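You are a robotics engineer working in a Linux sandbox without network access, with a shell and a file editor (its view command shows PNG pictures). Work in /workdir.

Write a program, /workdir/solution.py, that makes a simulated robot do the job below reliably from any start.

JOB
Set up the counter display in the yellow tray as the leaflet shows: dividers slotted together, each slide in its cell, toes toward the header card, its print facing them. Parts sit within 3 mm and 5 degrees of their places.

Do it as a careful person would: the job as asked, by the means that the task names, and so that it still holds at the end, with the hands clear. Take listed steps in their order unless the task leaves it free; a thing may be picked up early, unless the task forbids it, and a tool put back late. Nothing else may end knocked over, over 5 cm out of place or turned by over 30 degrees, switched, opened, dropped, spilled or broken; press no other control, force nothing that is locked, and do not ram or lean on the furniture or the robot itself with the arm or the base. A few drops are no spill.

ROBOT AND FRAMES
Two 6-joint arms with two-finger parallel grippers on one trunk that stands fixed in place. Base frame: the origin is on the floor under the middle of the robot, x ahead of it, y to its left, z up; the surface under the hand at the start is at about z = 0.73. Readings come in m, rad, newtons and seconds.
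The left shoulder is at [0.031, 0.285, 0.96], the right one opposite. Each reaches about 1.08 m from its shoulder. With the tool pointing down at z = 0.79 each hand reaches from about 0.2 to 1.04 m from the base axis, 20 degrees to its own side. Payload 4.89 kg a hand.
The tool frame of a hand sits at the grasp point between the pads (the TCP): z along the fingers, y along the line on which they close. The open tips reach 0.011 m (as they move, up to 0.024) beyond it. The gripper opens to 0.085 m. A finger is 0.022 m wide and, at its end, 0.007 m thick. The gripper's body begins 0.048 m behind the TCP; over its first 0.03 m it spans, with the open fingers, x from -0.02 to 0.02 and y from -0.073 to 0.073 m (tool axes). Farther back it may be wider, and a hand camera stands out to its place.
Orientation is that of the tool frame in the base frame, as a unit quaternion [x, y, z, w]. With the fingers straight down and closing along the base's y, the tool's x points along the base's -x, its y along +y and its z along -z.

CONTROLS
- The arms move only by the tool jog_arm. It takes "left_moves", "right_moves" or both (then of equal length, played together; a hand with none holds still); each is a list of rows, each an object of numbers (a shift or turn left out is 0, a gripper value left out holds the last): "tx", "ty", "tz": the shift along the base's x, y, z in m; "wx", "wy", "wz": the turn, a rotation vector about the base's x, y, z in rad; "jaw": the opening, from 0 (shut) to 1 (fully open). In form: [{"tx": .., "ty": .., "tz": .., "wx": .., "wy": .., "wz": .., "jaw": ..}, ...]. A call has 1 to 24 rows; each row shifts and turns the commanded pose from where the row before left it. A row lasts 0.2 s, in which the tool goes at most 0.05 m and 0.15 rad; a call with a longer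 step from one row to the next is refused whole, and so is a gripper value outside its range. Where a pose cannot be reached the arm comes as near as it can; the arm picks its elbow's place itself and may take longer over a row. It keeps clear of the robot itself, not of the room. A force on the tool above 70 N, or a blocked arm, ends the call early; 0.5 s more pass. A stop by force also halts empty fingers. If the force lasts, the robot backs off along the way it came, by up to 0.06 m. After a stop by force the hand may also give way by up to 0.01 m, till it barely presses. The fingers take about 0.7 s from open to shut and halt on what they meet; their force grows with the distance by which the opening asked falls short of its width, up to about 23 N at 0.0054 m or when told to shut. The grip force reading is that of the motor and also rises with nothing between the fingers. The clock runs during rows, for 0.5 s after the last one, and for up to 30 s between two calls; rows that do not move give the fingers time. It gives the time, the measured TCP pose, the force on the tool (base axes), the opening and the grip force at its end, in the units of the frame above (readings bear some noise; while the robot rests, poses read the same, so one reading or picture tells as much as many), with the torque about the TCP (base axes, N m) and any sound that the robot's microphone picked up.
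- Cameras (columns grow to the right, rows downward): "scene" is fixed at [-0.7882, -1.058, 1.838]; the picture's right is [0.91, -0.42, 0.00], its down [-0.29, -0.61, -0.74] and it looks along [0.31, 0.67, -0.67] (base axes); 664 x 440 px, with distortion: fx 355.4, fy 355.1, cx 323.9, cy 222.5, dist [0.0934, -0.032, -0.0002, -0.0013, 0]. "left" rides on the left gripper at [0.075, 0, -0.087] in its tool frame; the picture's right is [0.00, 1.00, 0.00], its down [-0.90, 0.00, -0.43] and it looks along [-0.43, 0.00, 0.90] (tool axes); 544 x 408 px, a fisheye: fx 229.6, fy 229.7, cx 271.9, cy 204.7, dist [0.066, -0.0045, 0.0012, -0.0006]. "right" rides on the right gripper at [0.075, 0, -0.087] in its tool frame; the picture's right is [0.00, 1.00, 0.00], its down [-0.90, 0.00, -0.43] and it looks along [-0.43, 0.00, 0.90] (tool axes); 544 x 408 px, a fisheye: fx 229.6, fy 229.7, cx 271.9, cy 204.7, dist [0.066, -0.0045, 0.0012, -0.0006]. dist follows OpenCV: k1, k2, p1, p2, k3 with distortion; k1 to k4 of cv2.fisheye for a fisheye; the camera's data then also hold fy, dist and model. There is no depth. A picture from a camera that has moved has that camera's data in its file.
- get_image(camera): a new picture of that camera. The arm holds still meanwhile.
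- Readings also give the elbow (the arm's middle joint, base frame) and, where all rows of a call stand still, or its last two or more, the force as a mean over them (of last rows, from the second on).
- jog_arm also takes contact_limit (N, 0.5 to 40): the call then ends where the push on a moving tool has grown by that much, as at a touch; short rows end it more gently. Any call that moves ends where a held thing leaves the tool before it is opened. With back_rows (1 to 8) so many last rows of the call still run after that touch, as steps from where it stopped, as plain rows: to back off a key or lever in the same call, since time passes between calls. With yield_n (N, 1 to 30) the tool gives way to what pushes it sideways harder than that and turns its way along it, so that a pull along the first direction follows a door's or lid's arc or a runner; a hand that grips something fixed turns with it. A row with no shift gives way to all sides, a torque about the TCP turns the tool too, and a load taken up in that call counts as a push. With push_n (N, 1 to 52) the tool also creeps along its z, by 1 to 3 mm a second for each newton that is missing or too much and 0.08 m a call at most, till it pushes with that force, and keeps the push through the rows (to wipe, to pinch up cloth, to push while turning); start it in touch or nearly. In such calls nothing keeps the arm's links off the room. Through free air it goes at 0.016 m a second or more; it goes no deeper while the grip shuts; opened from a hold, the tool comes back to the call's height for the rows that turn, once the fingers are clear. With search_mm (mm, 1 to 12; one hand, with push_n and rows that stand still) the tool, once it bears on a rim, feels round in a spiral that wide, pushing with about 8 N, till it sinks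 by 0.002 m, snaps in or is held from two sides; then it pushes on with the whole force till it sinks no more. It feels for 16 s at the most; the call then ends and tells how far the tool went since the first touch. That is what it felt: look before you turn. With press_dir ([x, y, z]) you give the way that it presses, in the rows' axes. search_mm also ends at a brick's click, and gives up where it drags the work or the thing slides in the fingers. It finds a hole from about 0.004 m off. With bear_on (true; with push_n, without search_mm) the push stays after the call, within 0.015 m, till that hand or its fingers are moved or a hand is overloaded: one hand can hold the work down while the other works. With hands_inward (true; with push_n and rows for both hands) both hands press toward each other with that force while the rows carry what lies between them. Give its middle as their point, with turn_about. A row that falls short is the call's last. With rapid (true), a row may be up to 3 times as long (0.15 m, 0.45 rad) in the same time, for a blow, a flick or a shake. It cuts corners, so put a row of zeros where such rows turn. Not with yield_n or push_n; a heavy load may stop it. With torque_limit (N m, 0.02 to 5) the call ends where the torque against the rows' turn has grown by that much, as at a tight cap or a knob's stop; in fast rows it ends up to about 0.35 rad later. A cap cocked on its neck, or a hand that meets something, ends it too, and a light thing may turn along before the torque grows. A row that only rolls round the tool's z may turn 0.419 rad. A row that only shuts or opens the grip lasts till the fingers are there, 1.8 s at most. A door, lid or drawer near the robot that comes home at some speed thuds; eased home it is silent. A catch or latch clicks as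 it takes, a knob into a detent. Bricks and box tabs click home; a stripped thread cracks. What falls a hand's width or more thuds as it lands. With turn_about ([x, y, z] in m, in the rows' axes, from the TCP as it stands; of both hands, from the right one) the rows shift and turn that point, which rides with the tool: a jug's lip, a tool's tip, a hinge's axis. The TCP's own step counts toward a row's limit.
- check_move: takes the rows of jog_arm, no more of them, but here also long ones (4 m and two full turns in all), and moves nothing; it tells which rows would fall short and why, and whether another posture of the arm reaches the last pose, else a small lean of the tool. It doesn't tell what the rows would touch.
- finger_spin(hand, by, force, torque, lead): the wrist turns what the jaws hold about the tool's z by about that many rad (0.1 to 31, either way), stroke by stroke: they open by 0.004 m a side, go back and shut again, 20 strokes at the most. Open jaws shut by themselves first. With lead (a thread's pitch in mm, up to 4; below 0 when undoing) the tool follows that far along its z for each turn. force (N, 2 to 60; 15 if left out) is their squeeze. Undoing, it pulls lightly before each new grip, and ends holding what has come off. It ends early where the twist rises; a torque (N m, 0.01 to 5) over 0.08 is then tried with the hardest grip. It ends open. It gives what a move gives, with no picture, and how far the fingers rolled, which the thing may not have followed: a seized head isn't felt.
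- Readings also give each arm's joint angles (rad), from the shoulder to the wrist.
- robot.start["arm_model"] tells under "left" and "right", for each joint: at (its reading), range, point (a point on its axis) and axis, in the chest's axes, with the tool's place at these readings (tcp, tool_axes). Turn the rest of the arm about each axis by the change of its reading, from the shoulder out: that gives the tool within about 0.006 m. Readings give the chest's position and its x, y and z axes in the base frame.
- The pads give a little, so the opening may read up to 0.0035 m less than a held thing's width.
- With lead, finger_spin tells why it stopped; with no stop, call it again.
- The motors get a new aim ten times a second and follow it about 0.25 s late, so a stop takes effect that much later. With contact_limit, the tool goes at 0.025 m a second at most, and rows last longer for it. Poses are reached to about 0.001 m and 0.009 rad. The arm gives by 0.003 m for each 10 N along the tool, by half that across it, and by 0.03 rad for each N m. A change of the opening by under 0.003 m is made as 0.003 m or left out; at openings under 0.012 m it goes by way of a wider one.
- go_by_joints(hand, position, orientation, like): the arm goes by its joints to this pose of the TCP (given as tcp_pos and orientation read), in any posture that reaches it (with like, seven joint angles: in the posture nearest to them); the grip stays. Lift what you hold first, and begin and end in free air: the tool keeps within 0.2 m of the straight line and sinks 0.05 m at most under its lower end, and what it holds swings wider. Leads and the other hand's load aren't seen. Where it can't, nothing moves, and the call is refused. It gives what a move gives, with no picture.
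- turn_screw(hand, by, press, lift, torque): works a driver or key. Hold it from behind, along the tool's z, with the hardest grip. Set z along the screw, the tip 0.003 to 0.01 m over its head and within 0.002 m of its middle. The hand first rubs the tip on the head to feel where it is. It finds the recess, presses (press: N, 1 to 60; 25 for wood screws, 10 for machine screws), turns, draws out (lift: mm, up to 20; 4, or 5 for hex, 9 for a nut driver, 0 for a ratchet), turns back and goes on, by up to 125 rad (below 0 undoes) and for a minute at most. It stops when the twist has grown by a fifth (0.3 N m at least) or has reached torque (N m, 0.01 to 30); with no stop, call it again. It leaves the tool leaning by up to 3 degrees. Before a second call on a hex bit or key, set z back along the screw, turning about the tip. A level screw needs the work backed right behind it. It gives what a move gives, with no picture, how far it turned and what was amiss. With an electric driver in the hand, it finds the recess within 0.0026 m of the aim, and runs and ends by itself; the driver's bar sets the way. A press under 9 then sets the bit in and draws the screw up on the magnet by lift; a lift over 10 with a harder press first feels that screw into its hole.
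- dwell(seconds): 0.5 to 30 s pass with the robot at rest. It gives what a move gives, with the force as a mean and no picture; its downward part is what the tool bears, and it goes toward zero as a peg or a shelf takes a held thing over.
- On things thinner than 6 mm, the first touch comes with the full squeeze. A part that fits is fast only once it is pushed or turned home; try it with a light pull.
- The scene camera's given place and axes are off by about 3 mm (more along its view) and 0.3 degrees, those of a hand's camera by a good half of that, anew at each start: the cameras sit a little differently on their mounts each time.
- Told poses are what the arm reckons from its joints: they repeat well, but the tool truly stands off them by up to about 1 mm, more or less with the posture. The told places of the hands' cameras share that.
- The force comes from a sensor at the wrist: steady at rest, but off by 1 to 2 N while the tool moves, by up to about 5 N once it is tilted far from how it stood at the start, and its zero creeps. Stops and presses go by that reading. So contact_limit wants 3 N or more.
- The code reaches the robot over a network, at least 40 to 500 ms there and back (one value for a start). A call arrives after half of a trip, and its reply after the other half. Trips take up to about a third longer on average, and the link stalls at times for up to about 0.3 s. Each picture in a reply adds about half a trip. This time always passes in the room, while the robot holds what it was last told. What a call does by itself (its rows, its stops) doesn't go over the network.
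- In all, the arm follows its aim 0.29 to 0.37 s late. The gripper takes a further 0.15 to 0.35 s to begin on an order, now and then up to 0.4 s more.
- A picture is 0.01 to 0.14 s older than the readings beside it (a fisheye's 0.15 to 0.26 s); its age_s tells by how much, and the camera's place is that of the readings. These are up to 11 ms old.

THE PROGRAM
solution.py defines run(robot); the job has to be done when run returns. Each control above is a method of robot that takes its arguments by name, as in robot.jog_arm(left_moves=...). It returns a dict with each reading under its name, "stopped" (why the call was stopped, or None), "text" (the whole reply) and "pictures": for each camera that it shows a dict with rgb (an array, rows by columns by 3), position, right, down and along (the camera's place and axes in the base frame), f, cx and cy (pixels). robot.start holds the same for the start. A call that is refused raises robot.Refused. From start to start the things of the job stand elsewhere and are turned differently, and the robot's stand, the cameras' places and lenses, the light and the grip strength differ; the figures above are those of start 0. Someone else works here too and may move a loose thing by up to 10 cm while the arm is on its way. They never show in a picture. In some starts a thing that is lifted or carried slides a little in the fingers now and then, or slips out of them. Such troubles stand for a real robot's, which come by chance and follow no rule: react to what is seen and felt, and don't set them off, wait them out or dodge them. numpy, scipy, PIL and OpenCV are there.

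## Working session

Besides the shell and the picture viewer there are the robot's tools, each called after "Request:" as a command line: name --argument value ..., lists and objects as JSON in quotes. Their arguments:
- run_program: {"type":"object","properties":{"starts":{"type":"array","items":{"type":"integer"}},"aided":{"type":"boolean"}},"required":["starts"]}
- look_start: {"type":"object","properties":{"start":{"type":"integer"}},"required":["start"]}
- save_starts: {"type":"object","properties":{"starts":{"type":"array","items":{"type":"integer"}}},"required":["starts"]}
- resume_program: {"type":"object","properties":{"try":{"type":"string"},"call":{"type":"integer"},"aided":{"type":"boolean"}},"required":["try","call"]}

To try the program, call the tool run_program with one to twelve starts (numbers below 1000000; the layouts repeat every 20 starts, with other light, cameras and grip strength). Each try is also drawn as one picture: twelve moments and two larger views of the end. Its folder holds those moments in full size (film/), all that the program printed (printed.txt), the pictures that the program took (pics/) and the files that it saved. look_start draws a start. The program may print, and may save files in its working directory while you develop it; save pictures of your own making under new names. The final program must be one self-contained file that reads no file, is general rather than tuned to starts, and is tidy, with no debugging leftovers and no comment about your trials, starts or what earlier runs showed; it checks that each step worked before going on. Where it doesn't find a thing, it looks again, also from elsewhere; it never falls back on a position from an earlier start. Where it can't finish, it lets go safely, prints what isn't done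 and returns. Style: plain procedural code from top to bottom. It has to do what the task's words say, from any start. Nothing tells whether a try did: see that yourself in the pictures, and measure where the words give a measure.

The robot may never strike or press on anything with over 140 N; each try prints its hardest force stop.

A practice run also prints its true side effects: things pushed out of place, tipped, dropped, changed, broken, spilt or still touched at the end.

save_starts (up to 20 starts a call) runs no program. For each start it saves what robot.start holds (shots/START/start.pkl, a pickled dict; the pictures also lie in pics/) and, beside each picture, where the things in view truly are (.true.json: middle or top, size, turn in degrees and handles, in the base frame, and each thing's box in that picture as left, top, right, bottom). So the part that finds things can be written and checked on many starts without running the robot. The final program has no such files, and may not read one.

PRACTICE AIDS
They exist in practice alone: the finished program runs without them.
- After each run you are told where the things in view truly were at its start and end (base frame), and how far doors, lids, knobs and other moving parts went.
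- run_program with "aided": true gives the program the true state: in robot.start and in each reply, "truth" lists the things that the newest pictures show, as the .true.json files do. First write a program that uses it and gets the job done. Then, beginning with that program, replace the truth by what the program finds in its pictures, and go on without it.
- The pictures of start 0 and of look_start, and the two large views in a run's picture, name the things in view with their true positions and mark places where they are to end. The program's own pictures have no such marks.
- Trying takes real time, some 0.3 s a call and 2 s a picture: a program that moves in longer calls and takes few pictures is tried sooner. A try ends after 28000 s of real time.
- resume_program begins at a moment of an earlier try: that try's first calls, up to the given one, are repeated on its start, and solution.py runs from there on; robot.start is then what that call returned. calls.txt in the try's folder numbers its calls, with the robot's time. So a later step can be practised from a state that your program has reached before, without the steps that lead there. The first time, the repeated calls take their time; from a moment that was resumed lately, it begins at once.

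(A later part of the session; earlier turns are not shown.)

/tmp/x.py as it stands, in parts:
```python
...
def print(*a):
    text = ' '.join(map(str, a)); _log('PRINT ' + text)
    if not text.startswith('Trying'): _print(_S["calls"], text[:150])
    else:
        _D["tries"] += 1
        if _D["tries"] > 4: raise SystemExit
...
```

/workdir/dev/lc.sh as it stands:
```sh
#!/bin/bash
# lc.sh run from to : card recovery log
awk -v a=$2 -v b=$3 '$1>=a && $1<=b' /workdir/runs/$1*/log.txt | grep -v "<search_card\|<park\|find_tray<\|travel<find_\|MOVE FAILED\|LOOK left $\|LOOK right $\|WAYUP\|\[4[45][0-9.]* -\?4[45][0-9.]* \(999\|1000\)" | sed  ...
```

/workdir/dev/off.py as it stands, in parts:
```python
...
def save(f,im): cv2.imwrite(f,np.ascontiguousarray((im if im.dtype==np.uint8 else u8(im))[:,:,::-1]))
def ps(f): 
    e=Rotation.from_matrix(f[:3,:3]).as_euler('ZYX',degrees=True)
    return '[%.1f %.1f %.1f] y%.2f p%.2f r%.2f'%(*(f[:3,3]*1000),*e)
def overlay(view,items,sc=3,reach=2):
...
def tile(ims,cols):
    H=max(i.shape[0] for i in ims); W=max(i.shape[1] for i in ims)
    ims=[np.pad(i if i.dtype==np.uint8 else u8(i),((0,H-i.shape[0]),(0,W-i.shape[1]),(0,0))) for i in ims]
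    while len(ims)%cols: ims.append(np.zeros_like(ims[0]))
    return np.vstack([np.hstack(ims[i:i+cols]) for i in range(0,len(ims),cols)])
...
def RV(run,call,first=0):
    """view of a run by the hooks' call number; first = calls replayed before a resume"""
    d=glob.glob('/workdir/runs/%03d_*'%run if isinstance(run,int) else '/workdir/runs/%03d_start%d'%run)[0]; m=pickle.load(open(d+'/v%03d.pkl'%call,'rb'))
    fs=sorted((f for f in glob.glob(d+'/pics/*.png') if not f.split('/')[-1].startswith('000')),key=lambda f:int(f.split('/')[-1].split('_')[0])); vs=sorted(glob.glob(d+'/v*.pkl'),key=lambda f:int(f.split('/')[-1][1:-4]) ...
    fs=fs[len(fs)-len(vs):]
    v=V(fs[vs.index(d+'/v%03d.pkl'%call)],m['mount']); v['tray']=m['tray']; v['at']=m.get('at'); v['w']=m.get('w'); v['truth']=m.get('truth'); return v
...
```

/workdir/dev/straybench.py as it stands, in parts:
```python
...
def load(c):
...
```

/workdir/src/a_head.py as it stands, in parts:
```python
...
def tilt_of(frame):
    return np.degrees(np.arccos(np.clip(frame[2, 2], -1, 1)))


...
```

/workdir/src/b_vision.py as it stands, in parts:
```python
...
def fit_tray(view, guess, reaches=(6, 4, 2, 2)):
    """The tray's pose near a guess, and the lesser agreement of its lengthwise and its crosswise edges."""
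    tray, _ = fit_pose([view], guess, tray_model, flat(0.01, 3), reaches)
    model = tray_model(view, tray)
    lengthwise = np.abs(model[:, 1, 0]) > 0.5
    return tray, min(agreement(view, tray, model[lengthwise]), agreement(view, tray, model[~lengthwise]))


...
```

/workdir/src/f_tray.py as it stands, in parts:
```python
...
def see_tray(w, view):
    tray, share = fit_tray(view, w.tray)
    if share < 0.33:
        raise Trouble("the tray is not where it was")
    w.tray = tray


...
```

Request:
run_program --starts '[501,503,508,509,511,514,516,517]' --aided true

```text
start 501: the program ran to its end; ended at 2064 s after 795 calls; force stops 0; side effects: none; picture: runs/039_start501/film.png
truly, at the start (base frame, m): display tray middle [0.672, 0.055, 0.756], turned -91.0 degrees; three-slot divider middle [0.757, 0.321, 0.755], turned -5.0 degrees; one-slot divider middle [0.76, 0.359, 0.755], turned -5.0 degrees; one-slot divider middle [0.753, 0.283, 0.755], turned -5.0 degrees; one-slot divider middle [0.75, 0.245, 0.755], turned -5.0 degrees; header card middle [0.763, 0.393, 0.805], turned -5.0 degrees; blue slide middle [0.805, -0.243, 0.752], turned -95.0 degrees; blue slide middle [0.577, -0.318, 0.752], turned -93.0 degrees; pink slide middle [0.898, -0.375, 0.752], turned -82.0 degrees; pink slide middle [0.575, -0.16, 0.752], turned -83.0 degrees; orange slide middle [0.571, -0.393, 0.752], turned -92.0 degrees; orange slide middle [0.794, -0.156, 0.752], turned -97.0 degrees; green slide middle [0.6, -0.242, 0.752], turned -93.0 degrees; green slide middle [0.728, -0.328, 0.752], turned -92.0 degrees; card stand middle [0.757, 0.321, 0.741], turned -95.0 degrees; orange sole layer middle [0.785, 0.594, 0.745], turned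 -90.0 degrees
truly, at the end (base frame, m): display tray middle [0.671, 0.052, 0.756], turned -92.0 degrees; three-slot divider middle [0.669, 0.053, 0.751], turned -92.0 degrees; one-slot divider middle [0.671, 0.119, 0.751], turned -2.0 degrees; one-slot divider middle [0.669, 0.053, 0.751], turned -2.0 degrees; one-slot divider middle [0.666, -0.015, 0.751], turned -2.0 degrees; header card middle [0.82, 0.047, 0.801], turned -92.0 degrees; blue slide middle [0.746, 0.151, 0.756], turned -92.0 degrees; blue slide middle [0.744, 0.084, 0.756], turned -92.0 degrees; pink slide middle [0.741, 0.016, 0.756], turned -91.0 degrees; pink slide middle [0.738, -0.049, 0.756], turned -92.0 degrees; orange slide middle [0.601, 0.155, 0.756], turned -92.0 degrees; orange slide middle [0.598, 0.089, 0.756], turned -92.0 degrees; green slide middle [0.595, 0.022, 0.756], turned -92.0 degrees; green slide middle [0.593, -0.045, 0.756], turned -92.0 degrees; yellow sole layer middle [0.605, 0.594, 0.745], turned -90.0 degrees; black sole layer middle [0.605, 0.682, 0.745], turned -90.0 degrees
795 END real 3584 s, sim 2064 s, calls 795, looks 156

start 503: the program ran to its end; ended at 1611 s after 629 calls; force stops 0; side effects: none; picture: runs/039_start503/film.png
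truly, at the start (base frame, m): display tray middle [0.673, -0.068, 0.756], turned -89.0 degrees; three-slot divider middle [0.811, 0.217, 0.755], turned 14.0 degrees; one-slot divider middle [0.802, 0.253, 0.755], turned 14.0 degrees; one-slot divider middle [0.82, 0.18, 0.755], turned 14.0 degrees; one-slot divider middle [0.829, 0.143, 0.755], turned 14.0 degrees; header card middle [0.794, 0.287, 0.805], turned 14.0 degrees; blue slide middle [0.786, -0.336, 0.752], turned -85.0 degrees; blue slide middle [0.588, -0.421, 0.752], turned -96.0 degrees; pink slide middle [0.838, -0.524, 0.752], turned -90.0 degrees; pink slide middle [0.599, -0.263, 0.752], turned -84.0 degrees; orange slide middle [0.574, -0.516, 0.752], turned -95.0 degrees; orange slide middle [0.769, -0.256, 0.752], turned -93.0 degrees; green slide middle [0.609, -0.342, 0.752], turned -88.0 degrees; green slide middle [0.805, -0.416, 0.752], turned -86.0 degrees; card stand middle [0.811, 0.217, 0.741], turned -76.0 degrees
truly, at the end (base frame, m): display tray middle [0.674, -0.069, 0.756], turned -89.0 degrees; three-slot divider middle [0.672, -0.07, 0.751], turned -89.0 degrees; one-slot divider middle [0.671, -0.003, 0.751], turned 0.0 degrees; one-slot divider middle [0.672, -0.07, 0.751], turned -180.0 degrees; one-slot divider middle [0.672, -0.137, 0.751], turned 0.0 degrees; header card middle [0.823, -0.068, 0.801], turned -89.0 degrees; blue slide middle [0.745, 0.03, 0.756], turned -90.0 degrees; blue slide middle [0.746, -0.035, 0.756], turned -92.0 degrees; pink slide middle [0.746, -0.102, 0.756], turned -91.0 degrees; pink slide middle [0.747, -0.17, 0.756], turned -91.0 degrees; orange slide middle [0.599, 0.031, 0.756], turned -89.0 degrees; orange slide middle [0.599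, -0.037, 0.756], turned -91.0 degrees; green slide middle [0.601, -0.103, 0.756], turned -90.0 degrees; green slide middle [0.601, -0.17, 0.756], turned -91.0 degrees; yellow sole layer middle [0.605, 0.494, 0.745], turned -90.0 degrees; black sole layer middle [0.605, 0.582, 0.745], turned -90.0 degrees
629 END real 2559 s, sim 1611 s, calls 629, looks 134

start 508: the program ran to its end; ended at 4239 s after 1660 calls; force stops 0; side effects: none; picture: runs/039_start508/film.png
truly, at the start (base frame, m): display tray middle [0.74, -0.013, 0.756], turned -92.0 degrees; three-slot divider middle [0.863, 0.279, 0.755], turned -15.0 degrees; one-slot divider middle [0.873, 0.316, 0.755], turned -15.0 degrees; one-slot divider middle [0.853, 0.243, 0.755], turned -15.0 degrees; one-slot divider middle [0.843, 0.206, 0.755], turned -15.0 degrees; header card middle [0.882, 0.35, 0.805], turned -15.0 degrees; blue slide middle [0.817, -0.289, 0.752], turned -86.0 degrees; blue slide middle [0.624, -0.373, 0.752], turned -91.0 degrees; pink slide middle [0.941, -0.466, 0.752], turned -85.0 degrees; pink slide middle [0.637, -0.216, 0.752], turned -89.0 degrees; orange slide middle [0.691, -0.49, 0.752], turned 120.0 degrees; orange slide middle [0.794, -0.202, 0.752], turned -89.0 degrees; green slide middle [0.648, -0.291, 0.752], turned -91.0 degrees; green slide middle [0.804, -0.366, 0.752], turned -94.0 degrees
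truly, at the end (base frame, m): display tray middle [0.742, -0.011, 0.756], turned -92.0 degrees; three-slot divider middle [0.74, -0.011, 0.751], turned 88.0 degrees; one-slot divider middle [0.742, 0.057, 0.751], turned 178.0 degrees; one-slot divider middle [0.74, -0.011, 0.751], turned -2.0 degrees; one-slot divider middle [0.739, -0.078, 0.751], turned 178.0 degrees; header card middle [0.674, -0.006, 0.778], turned -91.0 degrees; blue slide middle [0.817, 0.088, 0.756], turned -92.0 degrees; blue slide middle [0.815, 0.022, 0.756], turned -92.0 degrees; pink slide middle [0.813, -0.047, 0.756], turned -92.0 degrees; pink slide middle [0.811, -0.112, 0.756], turned -92.0 degrees; orange slide middle [0.672, 0.093, 0.756], turned -92.0 degrees; orange slide middle [0.67, 0.024, 0.756], turned -92.0 degrees; green slide middle [0.667, -0.042, 0.756], turned -91.0 degrees; green slide middle [0.665, -0.109, 0.756], turned -93.0 degrees; yellow sole layer middle [0.655, 0.544, 0.745], turned -90.0 degrees; slatted rest middle [0.745, 0.632, 0.736], turned -90.0 degrees
1655 Stopped: the tray is not where it was. Not done: the header card, putting the tray back, the last check.
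1660 END real 7955 s, sim 4239 s, calls 1660, looks 469

start 509: the program ran to its end; ended at 3108 s after 1276 calls; force stops 0; side effects: show rib2 is still touched; picture: runs/039_start509/film.png
truly, at the start (base frame, m): display tray middle [0.705, -0.006, 0.756], turned -93.0 degrees; three-slot divider middle [0.768, 0.305, 0.755], turned -12.0 degrees; one-slot divider middle [0.776, 0.342, 0.755], turned -12.0 degrees; one-slot divider middle [0.76, 0.268, 0.755], turned -12.0 degrees; one-slot divider middle [0.752, 0.231, 0.755], turned -12.0 degrees; header card middle [0.783, 0.376, 0.805], turned -12.0 degrees; blue slide middle [0.777, -0.29, 0.752], turned -97.0 degrees; blue slide middle [0.639, -0.385, 0.752], turned -77.0 degrees; pink slide middle [0.778, -0.503, 0.752], turned 86.0 degrees; pink slide middle [0.615, -0.203, 0.752], turned -90.0 degrees; orange slide middle [0.571, -0.487, 0.752], turned 106.0 degrees; orange slide middle [0.77, -0.208, 0.752], turned -87.0 degrees; green slide middle [0.621, -0.298, 0.752], turned -89.0 degrees; green slide middle [0.891, -0.413, 0.752], turned 102.0 degrees; card stand middle [0.768, 0.305, 0.741], turned -102.0 degrees
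truly, at the end (base frame, m): display tray middle [0.7, 0.101, 0.756], turned -99.0 degrees; three-slot divider middle [0.667, 0.322, 0.753], turned -24.0 degrees; one-slot divider middle [0.737, 0.395, 0.755], turned -24.0 degrees; one-slot divider middle [0.703, 0.327, 0.755], turned -24.0 degrees; one-slot divider middle [0.698, 0.089, 0.78], turned 82.0 degrees; header card middle [0.748, 0.427, 0.805], turned -24.0 degrees; blue slide middle [0.777, -0.29, 0.752], turned -97.0 degrees; blue slide middle [0.639, -0.385, 0.752], turned -77.0 degrees; pink slide middle [0.778, -0.503, 0.752], turned 86.0 degrees; pink slide middle [0.615, -0.203, 0.752], turned -90.0 degrees; orange slide middle [0.571, -0.487, 0.752], turned 106.0 degrees; orange slide middle [0.77, -0.208, 0.752], turned -87.0 degrees; green slide middle [0.621, -0.298, 0.752], turned -89.0 degrees; green slide middle [0.891, -0.413, 0.752], turned 102.0 degrees; card stand middle [0.718, 0.363, 0.741], turned -114.0 degrees; leaflet middle [1.006, -0.123, 0.863], turned -82.0 degrees
1276 END real 6649 s, sim 3108 s, calls 1276, looks 204
GAVE UP

start 511: the program ran to its end; ended at 1586 s after 599 calls; force stops 0; side effects: none; picture: runs/039_start511/film.png
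truly, at the start (base frame, m): display tray middle [0.624, -0.012, 0.756], turned -89.0 degrees; three-slot divider middle [0.733, 0.276, 0.755], turned 17.0 degrees; one-slot divider middle [0.722, 0.313, 0.755], turned 17.0 degrees; one-slot divider middle [0.744, 0.24, 0.755], turned 17.0 degrees; one-slot divider middle [0.755, 0.204, 0.755], turned 17.0 degrees; header card middle [0.712, 0.346, 0.805], turned 17.0 degrees; blue slide middle [0.713, -0.299, 0.752], turned -95.0 degrees; blue slide middle [0.556, -0.386, 0.752], turned -88.0 degrees; pink slide middle [0.749, -0.469, 0.752], turned -90.0 degrees; pink slide middle [0.509, -0.208, 0.752], turned 83.0 degrees; orange slide middle [0.577, -0.473, 0.752], turned -86.0 degrees; orange slide middle [0.681, -0.206, 0.752], turned -84.0 degrees; green slide middle [0.557, -0.287, 0.752], turned -89.0 degrees; green slide middle [0.716, -0.383, 0.752], turned -86.0 degrees; card stand middle [0.733, 0.276, 0.741], turned -73.0 degrees; leaflet middle [0.955, -0.147, 0.863], turned -99.0 degrees
truly, at the end (base frame, m): display tray middle [0.624, -0.012, 0.756], turned -89.0 degrees; three-slot divider middle [0.621, -0.012, 0.751], turned -89.0 degrees; one-slot divider middle [0.62, 0.056, 0.751], turned 1.0 degrees; one-slot divider middle [0.621, -0.011, 0.751], turned 1.0 degrees; one-slot divider middle [0.622, -0.079, 0.751], turned -179.0 degrees; header card middle [0.771, -0.011, 0.801], turned -89.0 degrees; blue slide middle [0.694, 0.091, 0.756], turned -89.0 degrees; blue slide middle [0.694, 0.023, 0.756], turned -89.0 degrees; pink slide middle [0.695, -0.043, 0.756], turned -90.0 degrees; pink slide middle [0.696, -0.111, 0.756], turned -90.0 degrees; orange slide middle [0.547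, 0.088, 0.756], turned -89.0 degrees; orange slide middle [0.549, 0.021, 0.756], turned -90.0 degrees; green slide middle [0.549, -0.047, 0.756], turned -89.0 degrees; green slide middle [0.551, -0.113, 0.756], turned -90.0 degrees; yellow sole layer middle [0.555, 0.544, 0.745], turned -90.0 degrees; black sole layer middle [0.555, 0.632, 0.745], turned -90.0 degrees
599 END real 2337 s, sim 1586 s, calls 599, looks 129

start 514: the program ran to its end; ended at 1647 s after 641 calls; force stops 0; side effects: none; picture: runs/039_start514/film.png
truly, at the start (base frame, m): display tray middle [0.687, 0.132, 0.756], turned -88.0 degrees; three-slot divider middle [0.683, 0.425, 0.755], turned 3.0 degrees; one-slot divider middle [0.681, 0.463, 0.755], turned 3.0 degrees; one-slot divider middle [0.685, 0.387, 0.755], turned 3.0 degrees; one-slot divider middle [0.687, 0.349, 0.755], turned 3.0 degrees; header card middle [0.679, 0.498, 0.805], turned 3.0 degrees; blue slide middle [0.776, -0.145, 0.752], turned -93.0 degrees; blue slide middle [0.615, -0.236, 0.752], turned 93.0 degrees; pink slide middle [0.775, -0.323, 0.752], turned -73.0 degrees; pink slide middle [0.6, -0.058, 0.752], turned -88.0 degrees; orange slide middle [0.599, -0.334, 0.752], turned -96.0 degrees; orange slide middle [0.765, -0.064, 0.752], turned -88.0 degrees; green slide middle [0.588, -0.134, 0.752], turned -93.0 degrees; green slide middle [0.772, -0.223, 0.752], turned -86.0 degrees; card stand middle [0.683, 0.425, 0.741], turned -87.0 degrees; yellow sole layer middle [0.605, 0.694, 0.745], turned -90.0 degrees
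truly, at the end (base frame, m): display tray middle [0.685, 0.135, 0.756], turned -88.0 degrees; three-slot divider middle [0.683, 0.135, 0.751], turned 92.0 degrees; one-slot divider middle [0.68, 0.203, 0.751], turned 2.0 degrees; one-slot divider middle [0.683, 0.136, 0.751], turned 2.0 degrees; one-slot divider middle [0.685, 0.069, 0.751], turned -178.0 degrees; header card middle [0.833, 0.14, 0.801], turned -88.0 degrees; blue slide middle [0.753, 0.239, 0.756], turned -88.0 degrees; blue slide middle [0.755, 0.172, 0.756], turned -88.0 degrees; pink slide middle [0.758, 0.104, 0.756], turned -88.0 degrees; pink slide middle [0.76, 0.038, 0.756], turned -88.0 degrees; orange slide middle [0.608, 0.234, 0.756], turned -88.0 degrees; orange slide middle [0.609, 0.166, 0.756], turned -89.0 degrees; green slide middle [0.611, 0.1, 0.756], turned -88.0 degrees; green slide middle [0.614, 0.033, 0.756], turned -88.0 degrees; card stand middle [0.684, 0.397, 0.741], turned -87.0 degrees; yellow sole layer middle [0.605, 0.694, 0.745], turned -90.0 degrees
641 END real 2505 s, sim 1646 s, calls 641, looks 144

start 516: the program ran to its end; ended at 1889 s after 715 calls; force stops 0; side effects: none; picture: runs/039_start516/film.png
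truly, at the start (base frame, m): display tray middle [0.758, 0.082, 0.756], turned -92.0 degrees; three-slot divider middle [0.725, 0.372, 0.755], turned 15.0 degrees; one-slot divider middle [0.715, 0.409, 0.755], turned 15.0 degrees; one-slot divider middle [0.735, 0.336, 0.755], turned 15.0 degrees; one-slot divider middle [0.745, 0.299, 0.755], turned 15.0 degrees; header card middle [0.706, 0.443, 0.805], turned 15.0 degrees; blue slide middle [0.913, -0.189, 0.752], turned -84.0 degrees; blue slide middle [0.651, -0.272, 0.752], turned -75.0 degrees; pink slide middle [0.806, -0.361, 0.752], turned -89.0 degrees; pink slide middle [0.65, -0.108, 0.752], turned -88.0 degrees; orange slide middle [0.625, -0.374, 0.752], turned -102.0 degrees; orange slide middle [0.827, -0.106, 0.752], turned -89.0 degrees; green slide middle [0.631, -0.181, 0.752], turned 89.0 degrees; green slide middle [0.813, -0.282, 0.752], turned -82.0 degrees; card stand middle [0.725, 0.372, 0.741], turned -75.0 degrees
truly, at the end (base frame, m): display tray middle [0.764, 0.088, 0.756], turned -93.0 degrees; three-slot divider middle [0.762, 0.089, 0.751], turned -93.0 degrees; one-slot divider middle [0.766, 0.156, 0.751], turned -3.0 degrees; one-slot divider middle [0.762, 0.088, 0.751], turned -3.0 degrees; one-slot divider middle [0.758, 0.022, 0.751], turned -3.0 degrees; header card middle [0.913, 0.08, 0.801], turned -93.0 degrees; blue slide middle [0.842, 0.185, 0.756], turned -94.0 degrees; blue slide middle [0.838, 0.119, 0.756], turned -93.0 degrees; pink slide middle [0.834, 0.052, 0.756], turned -93.0 degrees; pink slide middle [0.831, -0.017, 0.756], turned -95.0 degrees; orange slide middle [0.695, 0.193, 0.756], turned -94.0 degrees; orange slide middle [0.692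, 0.126, 0.756], turned -94.0 degrees; green slide middle [0.689, 0.06, 0.756], turned -93.0 degrees; green slide middle [0.685, -0.007, 0.756], turned -93.0 degrees; yellow sole layer middle [0.655, 0.644, 0.745], turned -90.0 degrees; card stand middle [0.727, 0.397, 0.741], turned -80.0 degrees
715 END real 2848 s, sim 1889 s, calls 715, looks 157

start 517: the program ran to its end; ended at 1586 s after 608 calls; force stops 0; side effects: show header is still touched; picture: runs/039_start517/film.png
truly, at the start (base frame, m): display tray middle [0.84, 0.006, 0.756], turned -89.0 degrees; three-slot divider middle [0.77, 0.31, 0.755], turned -18.0 degrees; one-slot divider middle [0.781, 0.346, 0.755], turned -18.0 degrees; one-slot divider middle [0.758, 0.274, 0.755], turned -18.0 degrees; one-slot divider middle [0.747, 0.238, 0.755], turned -18.0 degrees; header card middle [0.792, 0.38, 0.805], turned -18.0 degrees; blue slide middle [0.92, -0.295, 0.752], turned -92.0 degrees; blue slide middle [0.717, -0.379, 0.752], turned -93.0 degrees; pink slide middle [0.966, -0.482, 0.752], turned -91.0 degrees; pink slide middle [0.701, -0.203, 0.752], turned -92.0 degrees; orange slide middle [0.72, -0.464, 0.752], turned -91.0 degrees; orange slide middle [0.934, -0.217, 0.752], turned -88.0 degrees; green slide middle [0.7, -0.296, 0.752], turned -95.0 degrees; green slide middle [0.892, -0.375, 0.752], turned -91.0 degrees; card stand middle [0.77, 0.31, 0.741], turned -108.0 degrees
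truly, at the end (base frame, m): display tray middle [0.764, 0.008, 0.756], turned -88.0 degrees; three-slot divider middle [0.762, 0.008, 0.751], turned -88.0 degrees; one-slot divider middle [0.759, 0.074, 0.751], turned 2.0 degrees; one-slot divider middle [0.761, 0.007, 0.751], turned 2.0 degrees; one-slot divider middle [0.764, -0.059, 0.751], turned 2.0 degrees; header card middle [0.647, 0.144, 1.007], turned -135.0 degrees; blue slide middle [0.831, 0.112, 0.756], turned -89.0 degrees; blue slide middle [0.835, 0.045, 0.756], turned -88.0 degrees; pink slide middle [0.836, -0.023, 0.756], turned -88.0 degrees; pink slide middle [0.84, -0.09, 0.756], turned -87.0 degrees; orange slide middle [0.686, 0.105, 0.756], turned -88.0 degrees; orange slide middle [0.688, 0.039, 0.756], turned -88.0 degrees; green slide middle [0.691, -0.028, 0.756], turned -88.0 degrees; green slide middle [0.693, -0.097, 0.756], turned -87.0 degrees; card stand middle [0.778, 0.305, 0.741], turned -104.0 degrees
608 END real 2334 s, sim 1586 s, calls 608, looks 136
GAVE UP
```

```bash
cd /workdir; python3 dev/dropsum.py 039 | cut -c1-260 | grep -v "|  | ok\|| pass | ok"
```

```text
039_start501
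039_start503
039_start508
  557 header at 131 | z54 p-2 r45 sh0.96 | pass slide slide slide | ok 188s
  636 header at 198 | z43 p-5 r80 sh0.98 | pass slide slide | ok 172s
   1655 4224 PRINT Stopped: the tray is not where it was. Not done: the header card, putting the tray back, the last check.

039_start509
  36 cross at 237 | z37 p4 r102 sh0.65 | 75:left fingers did not get hold.; 123:fingers met something beside card.; 161:left fingers did not get hold.; pass | ok 466s
039_start511
039_start514
  530 header at 51 | z51 p0 r90 sh1.00 | pass slide slide | ok 171s
039_start516
  41 cross at 174 | z30 p-0 r69 sh0.96 | 62:left hand did not get to its place; | ok 75s
  570 header at 94 | z52 p-1 r90 sh0.97 | pass slide 620:slide did not enter its cell.; slide 641:slide did not enter its cell.; slide slide | ok 304s
039_start517
  543 header at 281 | z24 p-0 r90 sh1.00 | 572:left hand did not get to its place; 584:left hand did not get to its place; 596:left hand did not get to its place; 608:left hand did not get to its place; | NOT RECOVERED
```

```bash
cd /workdir; grep -h "PRINT\|RECOVERED\|DROP" runs/039_start508/log.txt | awk '$1>=690' | cut -c1-130 | head -14; echo; grep -h "PRINT\|RECOVERED\|DROP" runs/039_start509/log.txt | awk '$1>=160' | cut -c1-130 | head -10; echo;  grep "MOVE FAILED" runs/039_start517/log.txt | head -2 | cut -c1-230;  dev/lc.sh 039_start517 556 574 150 | cut -c1-150 | grep -v "look_from"; grep "MOVE FAILED" runs/039_start516/log.txt | head -2 | cut -c1-330; dev/lc.sh 039_start516 56 63 150 | cut -c1-190
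```

```text
702 1773 RECOVERED tries 1
709 1787 PRINT Trying again: the tray is not where it was.
719 1817 RECOVERED tries 1
726 1830 PRINT Trying again: the tray is not where it was.
736 1860 RECOVERED tries 1
743 1874 PRINT Trying again: the tray is not where it was.
753 1903 RECOVERED tries 1
760 1917 PRINT Trying again: the tray is not where it was.
770 1947 RECOVERED tries 1
777 1960 PRINT Trying again: the tray is not where it was.
787 1990 RECOVERED tries 1
794 2004 PRINT Trying again: the tray is not where it was.
804 2034 RECOVERED tries 1
811 2047 PRINT Trying again: the tray is not where it was.

161  437 PRINT Trying again: the left fingers did not get hold.
202  557 RECOVERED tries 4
220  590 PRINT Trying again: the card did not enter its slot.
225  610 RECOVERED tries 1
246  650 PRINT Trying again: the card did not enter its slot.
251  670 RECOVERED tries 1
270  706 PRINT Trying again: the card did not enter its slot.
275  725 RECOVERED tries 1
295  763 PRINT Trying again: the card did not enter its slot.
300  782 RECOVERED tries 1

572 1464 MOVE FAILED left [749.5 221.4 1080.0] h-135.0 wanted [753.9 218.1 1079.9] h-135.0 slack -0.018 time: 1463.9 left_tcp_pos: [0.7495, 0.2214, 1.08] left_orientation: [0.881, 0.398, -0.25, -0.045] left_contact_force: [-0.3, -
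584 1505 MOVE FAILED left [751.5 222.3 1080.6] h-135.0 wanted [755.1 218.5 1079.6] h-135.0 slack -0.019 time: 1504.6 left_tcp_pos: [0.7515, 0.2223, 1.0806] left_orientation: [0.882, 0.397, -0.251, -0.039] left_contact_force: [0.2,
558 1406 best_of: CARD [759.1 269.5 753.9] y-15.1 p-0.3 r89.5 sh0.97
558 1406 best_of: CARD [759.4 269.2 753.7] y-15.1 p-0.1 r90.1 sh0.99
558 1406 best_of: CARD [759.6 269.1 754.2] y-15.0 p-0.3 r90.5 sh1.00
560 1421 travel: l [597.3 222.0 920.6] h-14.6 F[0.7, 1.6, -1.2] w31.7 g0.0 
562 1429 reach_for_card: l [597.5 221.8 783.0] h-14.7 F[0.3, 1.7, -0.7] w31.7 g0.1 
563 1433 feel: l [619.7 237.4 763.0] h-14.7 F[0.6, 1.3, -0.6] w31.7 g0.1 STOP row 19 force
564 1435 grasp: l [619.1 236.8 764.5] h-14.1 F[-1.2, 0.9, 1.9] w16.3 g26.4 
565 1440 lift_card: l [619.2 237.3 929.0] h-14.5 F[0.7, 1.1, -1.5] w3.2 g21.8 
566 1443 carry_over_tray: l [627.8 -5.6 929.0] h-14.5 F[0.3, 1.5, -1.1] w3.2 g22.1 
567 1446 pass_to_right: l [636.3 3.5 973.3] h2.5 F[0.5, 1.4, -0.3] w3.2 g21.6 
568 1451 travel: r [797.9 -153.4 927.8] h102.2 F[2.0, -0.4, -1.3] w85.1 g0.1 
569 1451 see_card: LOOK right header [0.768, 0.009, 0.905] y3 t3 card st[0.778, 0.305, 0.741] y-104 t0
569 1451 see_card: tray [763.8 7.4 730.0] y1.9 sh1.00
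569 1451 pass_to_right: GRIP [-128.0 -0.1 141.9] y-180.0 p25.4 r-180.0 intray [7.1 -0.4 107.3] y-0.1 p-2.6
572 1464 pass_to_right: l [749.5 221.4 1080.0] h-135.0 F[-0.3, -0.7, 1.3] w3.2 g22.0 
572 1464 PRINT Trying again: the left hand did not get to its place (out of reach).
 62  173 MOVE FAILED left [826.1 282.1 822.4] h12.5 wanted [828.6 282.4 835.3] h12.5 slack 0.095 time: 172.8 left_tcp_pos: [0.8261, 0.2821, 0.8224] left_orientation: [-0.106, 0.973, 0.204, -0.02] left_contact_force: [-0.3, 0.8, -0.5] left_mean force: [-0.32, 0.82, -0.53] left_torque: [-0.08, -0.03, 0.0] left_grip_width: 0.0028 l
 56  142 best_of: CARD [726.3 271.7 759.6] y12.5 p-0.1 r68.7 sh0.96
 56  142 best_of: CARD [726.2 271.6 759.7] y12.6 p-0.1 r68.4 sh0.95
 56  142 best_of: CARD [726.2 271.7 760.2] y12.5 p-0.1 r68.8 sh0.91
 57  157 travel: l [829.8 267.2 920.2] h12.3 F[-1.1, 0.6, -0.2] w31.6 g0.0 
 59  164 reach_for_card: l [830.0 267.3 807.4] h13.0 F[-0.6, 0.7, -0.4] w31.6 g0.0 
 60  168 feel: l [826.8 281.8 774.4] h12.5 F[-0.3, 0.8, -0.5] w31.6 g0.0 
 61  170 grasp: l [828.6 282.4 787.4] h12.5 F[-0.8, 4.1, 23.3] w3.2 g32.4 
 62  173 lift_card: l [826.1 282.1 822.4] h12.5 F[-0.3, 0.8, -0.5] w2.8 g33.0 
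 62  173 PRINT Trying again: the left hand did not get to its place (out of reach).
```

```bash
cd /workdir; dev/lc.sh 039_start509 36 205 200 | cut -c1-200 | grep "CARD\|PRINT\|grasp\|draw_card\|three\|feel\|GRIP" | awk '!/CARD/ || substr($NF,3)+0>0.55' | head -60
```

```text
 37   92 PRINT Trying again: dropped on purpose.
 51  120 best_of: CARD [753.9 256.0 767.0] y-10.5 p3.8 r101.8 sh0.65
 51  120 best_of: CARD [755.5 257.9 760.6] y-12.1 p0.4 r120.0 sh0.58
 55  164 feel: l [906.2 219.3 774.9] h-100.6 F[-0.4, 0.3, -0.4] w0.0 g31.2 
 56  168 draw_card_out: l [857.0 227.6 755.3] h-100.6 F[2.4, 0.0, 3.5] w0.0 g31.5 
 57  170 draw_card_out: l [856.4 227.7 793.2] h-100.6 F[-0.2, -0.3, -1.7] w0.0 g31.4 
 59  175 look_at_tray: LOOK left three-s[0.713, 0.263, 0.753] y-14 t90 one-slo[0.765, 0.348, 0.755] y-14 t0 one-slo[0.747, 0.274, 0.755] y-14 t0 one-slo[0.739, 0.237, 0.755] y-14 t0 header [0.773, 0.3
 69  190 best_of: CARD [711.9 268.8 753.5] y-13.9 r77.7 sh0.69
 69  190 best_of: CARD [711.8 268.8 759.5] y-13.9 r121.2 sh0.78
 69  190 best_of: CARD [711.6 270.2 763.6] y-13.9 p0.1 r122.3 sh0.80
 72  216 feel: l [591.6 289.2 780.1] h-14.1 F[-1.4, -0.5, -0.1] w45.4 g0.5 
 73  218 grasp: l [591.5 289.0 780.2] h-14.2 F[-0.3, -0.6, 1.1] w3.6 g34.6 
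 74  219 grasp: l [591.4 289.2 780.0] h-14.1 F[-1.1, 0.5, 1.1] w3.2 g34.9 
 75  221 PRINT Trying again: the left fingers did not get hold.
 89  249 best_of: CARD [686.3 150.2 740.0] y-3.0 p0.1 r-51.3 sh0.59
119  310 best_of: CARD [702.3 162.1 746.0] y-5.3 p2.3 r-41.5 sh0.58
123  330 feel: l [674.6 190.2 797.8] h-4.0 F[0.8, -1.4, 2.7] w22.3 g0.0 STOP row 3 force
123  330 PRINT Trying again: the fingers met something beside the card.
137  358 best_of: CARD [721.5 298.9 736.9] y-15.6 p0.3 r151.1 sh0.65
137  358 best_of: CARD [758.5 258.7 751.6] y-15.7 p0.4 r5.3 sh0.73
137  358 best_of: CARD [752.3 260.4 748.8] y-15.8 p0.9 r2.5 sh0.73
140  386 feel: l [882.6 221.9 789.3] h-15.7 F[-0.4, 0.3, 1.6] w0.0 g29.8 STOP row 22 force
141  391 draw_card_out: l [808.9 241.8 790.0] h-15.7 F[2.6, -0.8, 4.4] w0.0 g30.9 
142  393 draw_card_out: l [808.4 242.2 828.3] h-15.7 F[0.2, 0.8, -1.1] w0.0 g31.7 
144  396 look_at_tray: LOOK left three-s[0.661, 0.335, 0.753] y-28 t90 one-slo[0.736, 0.401, 0.755] y-28 t0 one-slo[0.697, 0.336, 0.755] y-28 t0 one-slo[0.678, 0.299, 0.763] y-26 t4 header [0.749, 0.4
154  411 best_of: CARD [687.8 295.9 762.3] y-26.3 p4.1 r0.5 sh0.81
154  411 best_of: CARD [720.3 306.7 766.4] y-28.7 p1.7 r101.3 sh0.60
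154  411 best_of: CARD [659.2 336.8 753.7] y-28.4 p0.1 r86.8 sh0.93
158  431 feel: l [571.7 386.2 780.1] h-28.3 F[-0.3, 0.4, 0.7] w45.4 g0.0 STOP row 17 force
159  434 grasp: l [571.6 386.2 780.2] h-28.0 F[-0.4, 0.9, 0.4] w3.2 g34.3 
160  435 grasp: l [571.6 386.2 780.2] h-28.0 F[-0.2, 0.9, 0.1] w3.2 g35.1 
161  437 PRINT Trying again: the left fingers did not get hold.
175  463 best_of: CARD [662.5 308.0 765.8] y-2.2 p-8.6 r-70.0 sh0.70
175  463 best_of: CARD [662.4 308.1 766.6] y-2.2 p-8.8 r-69.2 sh0.70
175  463 best_of: CARD [673.7 308.0 769.0] y-2.2 p-8.7 r111.2 sh0.70
179  484 feel: l [561.1 305.9 768.3] h1.0 F[-0.5, 1.0, 0.2] w44.6 g0.0 
180  486 grasp: l [561.1 305.9 768.4] h1.0 F[-0.5, 0.9, 0.4] w33.8 g39.7 
185  499 pass_to_right: GRIP [-111.6 18.0 17.2] y-179.8 r-90.0 intray [12.0 16.9 88.3] y0.0 p0.2 r90.2
191  525 feel: r [550.6 52.2 1010.4] h45.3 F[0.6, -2.1, -1.1] w29.9 g0.1 
192  527 grasp: r [551.3 52.6 1010.0] h45.2 F[1.3, -1.9, -1.3] w3.6 g35.1 
198  546 feel: l [646.6 145.9 1031.4] h44.9 F[0.1, 0.2, 0.0] w29.5 g0.0 
199  548 grasp: l [646.5 145.9 1031.4] h44.9 F[-0.2, 0.9, 0.5] w2.9 g35.2 
```

```bash
cd /workdir; dev/lc.sh 039_start508 702 727 150 | cut -c1-150 | grep -v "check_slides: fit" | head -30; dev/lc.sh 039_start508 1648 1660 150 | cut -c1-150
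```

```text
702 1773 RECOVERED tries 1
703 1778 carry_over_tray: l [770.8 -7.6 1079.9] h-0.0 F[-0.6, -2.4, -0.3] w2.7 g17.9 
704 1783 see_tray_below: l [884.8 -14.8 929.5] h-91.8 F[1.5, -0.9, 0.5] w2.7 g17.6 
705 1783 see_tray_below: LOOK left header [0.886, -0.015, 0.865] y-92 t0
705 1783 see_tray_below: tray [744.1 -10.8 730.0] y-1.8 sh0.25
706 1785 see_tray_below: l [886.0 30.5 930.8] h-91.8 F[-0.1, -1.6, -0.4] w2.7 g18.3 
707 1785 see_tray_below: LOOK left header [0.887, 0.03, 0.866] y-92 t0
707 1785 see_tray_below: tray [743.7 -12.0 730.0] y-2.2 sh0.29
708 1787 see_tray_below: l [883.5 -59.7 929.7] h-91.9 F[0.8, -1.4, -0.5] w2.7 g17.6 
709 1787 see_tray_below: LOOK left header [0.884, -0.06, 0.865] y-92 t0
709 1787 see_tray_below: tray [743.7 -10.9 730.0] y-1.7 sh0.25
709 1787 PRINT Trying again: the tray is not where it was.
715 1808 travel: r [739.0 -101.6 889.3] h-92.2 F[0.2, 0.1, 3.4] w84.8 g0.0 
716 1808 see_tray: tray [742.6 -10.0 730.0] y-1.8 sh0.99
717 1811 travel: r [809.2 -143.9 813.6] h-92.0 F[-0.3, -0.2, 3.8] w84.8 g0.0 
718 1811 see_tray: tray [743.0 -10.1 730.0] y-1.9 sh0.99
718 1811 settle_slide: fit [812.0 -112.9 734.0] y-1.8 sh0.98 intray [72.4 -100.5 4.0] y0.0
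718 1811 read_foot: WORD L0.29 R0.77
719 1817 RECOVERED tries 1
720 1822 carry_over_tray: l [770.6 -7.4 1079.6] h-0.3 F[-0.2, -2.7, 0.3] w2.7 g18.0 
721 1826 see_tray_below: l [885.0 -14.4 930.2] h-91.6 F[0.6, -1.7, 0.0] w2.7 g18.0 
722 1826 see_tray_below: tray [743.8 -10.0 730.0] y-1.8 sh0.26
723 1828 see_tray_below: l [885.8 30.4 929.6] h-92.0 F[0.0, -2.0, 0.0] w2.7 g18.4 
724 1828 see_tray_below: tray [742.8 -11.5 730.0] y-2.2 sh0.34
725 1830 see_tray_below: l [882.8 -59.9 930.4] h-92.0 F[0.4, -1.6, -0.2] w2.7 g17.5 
726 1830 see_tray_below: tray [744.2 -11.1 730.0] y-1.7 sh0.23
726 1830 PRINT Trying again: the tray is not where it was.
1648 4210 RECOVERED tries 1
1649 4215 carry_over_tray: l [771.1 -6.6 1079.5] h-0.0 F[-1.0, -2.7, -1.0] w2.7 g18.3 
1650 4220 see_tray_below: l [885.3 -14.7 930.8] h-91.7 F[-0.5, -1.7, -1.0] w2.7 g17.6 
1651 4220 see_tray_below: tray [745.5 -10.7 730.0] y-1.6 sh0.24
1652 4222 see_tray_below: l [885.6 30.7 929.6] h-92.1 F[-0.2, -2.3, -0.9] w2.7 g18.0 
1653 4222 see_tray_below: tray [744.9 -11.9 730.0] y-1.7 sh0.22
1654 4224 see_tray_below: l [884.6 -59.8 930.1] h-91.6 F[-0.3, -2.1, -1.4] w2.7 g18.2 
1655 4224 see_tray_below: tray [739.6 -10.9 730.0] y-1.6 sh0.48
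1655 4224 PRINT Stopped: the tray is not where it was. Not done: the header card, putting the tray back, the last check.
1656 4227 travel: l [743.1 -10.0 949.9] h-91.6 F[-0.9, -2.1, -0.6] w2.7 g18.1 
1657 4230 feel: l [743.3 -10.0 906.4] h-91.5 F[-0.6, -2.2, 0.5] w2.7 g17.7 STOP row 13 force
1658 4232 set_jaws: l [743.4 -10.1 906.5] h-91.5 F[-0.6, -2.3, -0.9] w28.7 g0.1 
1659 4234 let_go: l [743.1 -10.1 946.3] h-91.5 F[0.2, -2.7, -0.9] w28.7 g0.0 
1660 4239 PRINT END real 7955 s, sim 4239 s, calls 1660, looks 469
```

```bash
cd /workdir; cat > /tmp/a.py <<'EOF'
exec(open('dev/off.py').read())
import re
ims=[]
for run,c in (((39,508),722),((39,501),None)):
    if c is None: c=[int(l.split()[0]) for l in open('runs/039_start501/log.txt') if 'see_tray_below' in l and 'LOOK' in l][-1]
    v=RV(run,c); t,sh=fit_tray(v,v['tray']); print(ps(v['tray']),ps(t),sh,[ (x['centre'],x['yaw']) for x in v['truth'] if x['name'].startswith('display')])
    ims.append(overlay(v,[(t,tray_model)],2))
save('/tmp/t.png',tile(ims,2)[::1,::1])
EOF
python3 /tmp/a.py; for s in 501 503 511 514 516; do grep -h "see_tray_below.*: tray" runs/039_start$s/log.txt | tail -1 | cut -c1-120; done; grep -h "see_tray<insert_card: tray" runs/032*/log.txt runs/038*/log.txt -H | sort -t: -k1,1 -s | awk -F: '{a[$1]=$0} END {for (k in a) print a[k]}' | sed 's/.*sh//' | sort -n | tr '\n' ' '
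```

```text
[743.0 -10.1 730.0] y-1.87 p0.00 r0.00 [743.8 -10.0 730.0] y-1.77 p0.00 r0.00 0.2620689655172414 [([0.741, -0.011, 0.756], -92.0)]
[671.1 52.7 730.0] y-2.14 p0.00 r0.00 [672.0 52.2 730.0] y-2.13 p0.00 r0.00 0.8484848484848485 [([0.671, 0.052, 0.756], -92.0)]
778 2024 see_tray_below<insert_card: tray [672.0 52.2 730.0] y-2.1 p0.0 r0.0 sh0.85
612 1574 see_tray_below<insert_card: tray [673.7 -69.5 730.0] y0.6 p0.0 r0.0 sh0.83
582 1548 see_tray_below<insert_card: tray [622.7 -10.7 730.0] y0.7 p0.0 r0.0 sh0.83
625 1610 see_tray_below<insert_card: tray [684.1 134.8 730.0] y2.1 p0.0 r0.0 sh0.84
685 1816 see_tray_below<insert_card: tray [726.0 90.7 730.0] y-2.9 p0.0 r0.0 sh0.83
0.78 0.79 0.79 0.80 0.80 0.81 0.82 0.86 0.86 0.87 0.93 1.00 
```

View /tmp/t.png

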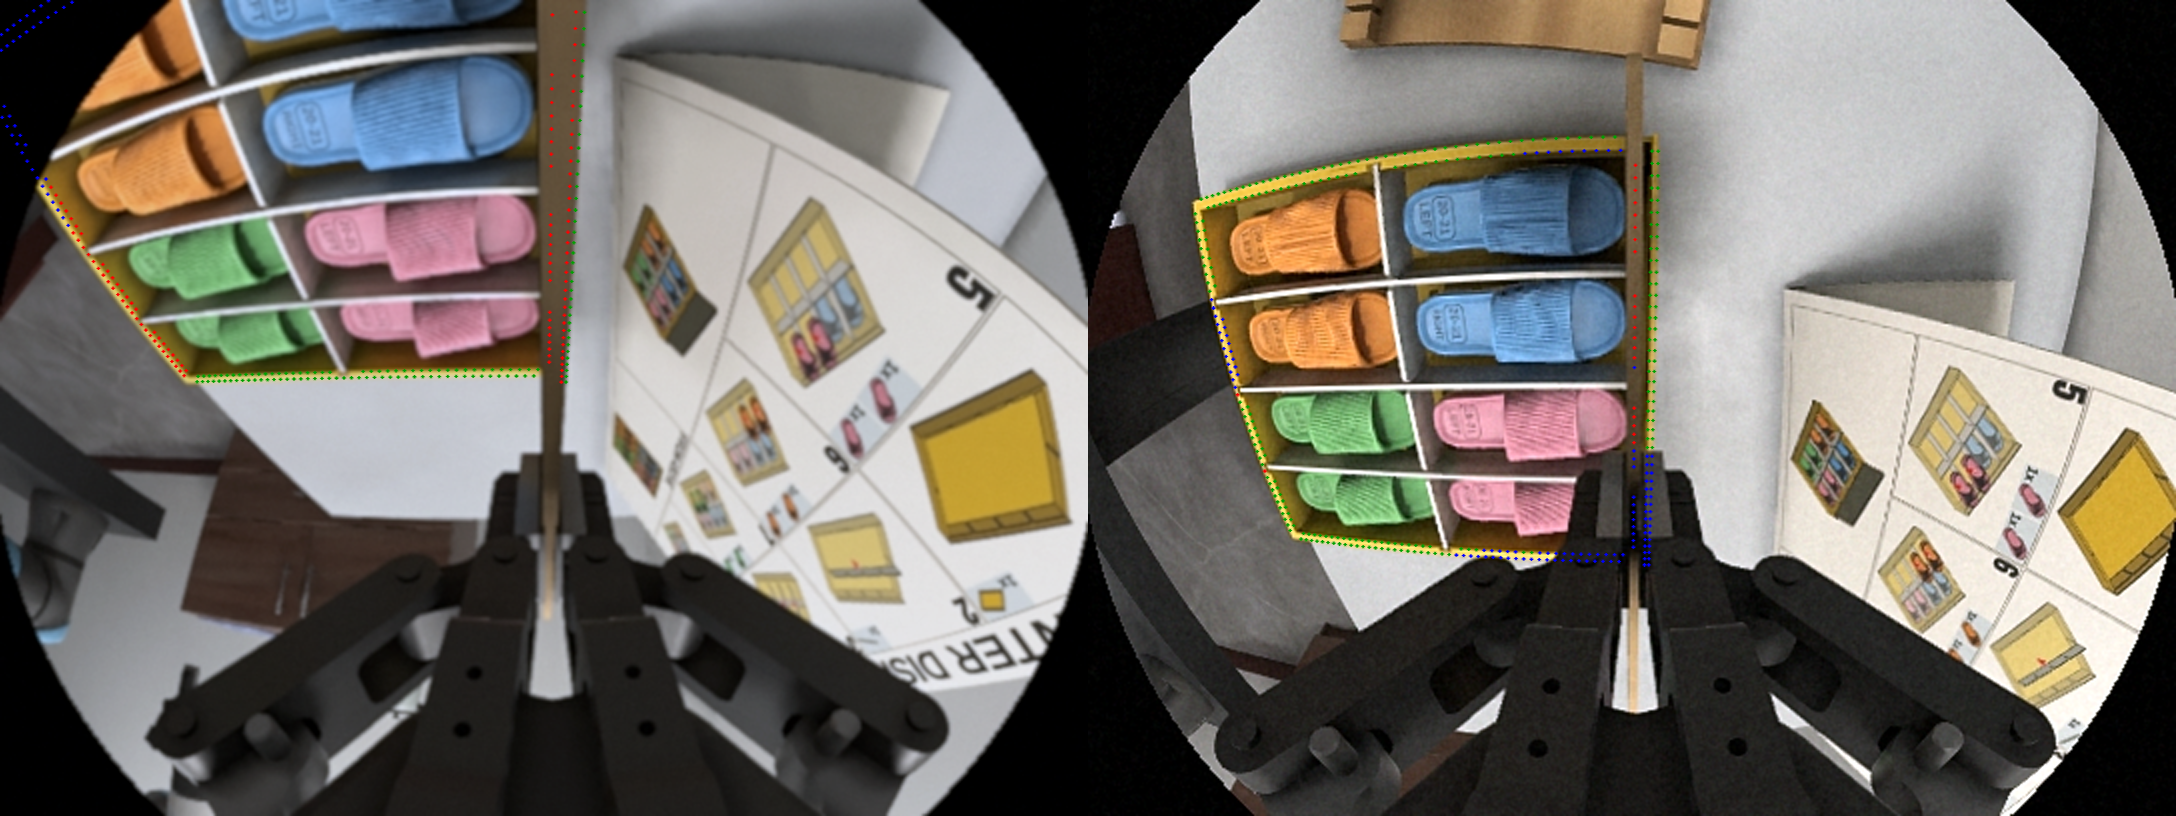

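```bash
cd /workdir; cat > /tmp/a.py <<'EOF'
exec(open('dev/off.py').read())
import re
for d in sorted(glob.glob('runs/02[5-9]_*')+glob.glob('runs/032_*')+glob.glob('runs/038*')):
    try: L=open(d+'/log.txt').read().split('=== 13')[1].split('=== 14')[0]
    except: continue
    m=re.findall(r'(\d+) +\d+ see_tray(?:_below)?<insert_card: tray .*sh(\S+)',L)
    if m:
        w=pickle.load(open(d+'/v%03d.pkl'%int(m[-1][0]),'rb'))['w']
        print(d[5:],'lean %.0f along %.0f'%(180-tilt_of(w['grip']),w['grip'][0,3]*1e3),m[-1][1],end=' | ')
EOF
python3 /tmp/a.py
```

```text
027_start309 lean 0 along -33 0.84 | 027_start310 lean 0 along -33 0.81 | 027_start318 lean 0 along -32 0.82 | 028_start405 lean 0 along 0 0.78 | 028_start408 lean 30 along -40 0.98 | 028_start409 lean 15 along 0 0.89 | 028_start410 lean 0 along -0 0.90 | 028_start411 lean 0 along 0 0.85 | 028_start417 lean 30 along -40 0.79 | 028_start418 lean 0 along -33 0.82 | 032_start400 lean 0 along 0 0.86 | 032_start401 lean 0 along 0 0.78 | 032_start402 lean 30 along -40 0.80 | 032_start403 lean 15 along -0 0.93 | 032_start404 lean 0 along 0 0.87 | 032_start406 lean 15 along 0 0.79 | 032_start407 lean 15 along 0 0.80 | 032_start412 lean 0 along 0 0.86 | 032_start413 lean 0 along -0 0.81 | 032_start415 lean 15 along 0 0.79 | 032_start419 lean 28 along 93 0.82 | 038_start500 lean 0 along 0 0.80 | 038_start503 lean 30 along -40 0.81 | 038_start506 lean 0 along -33 0.84 | 
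```

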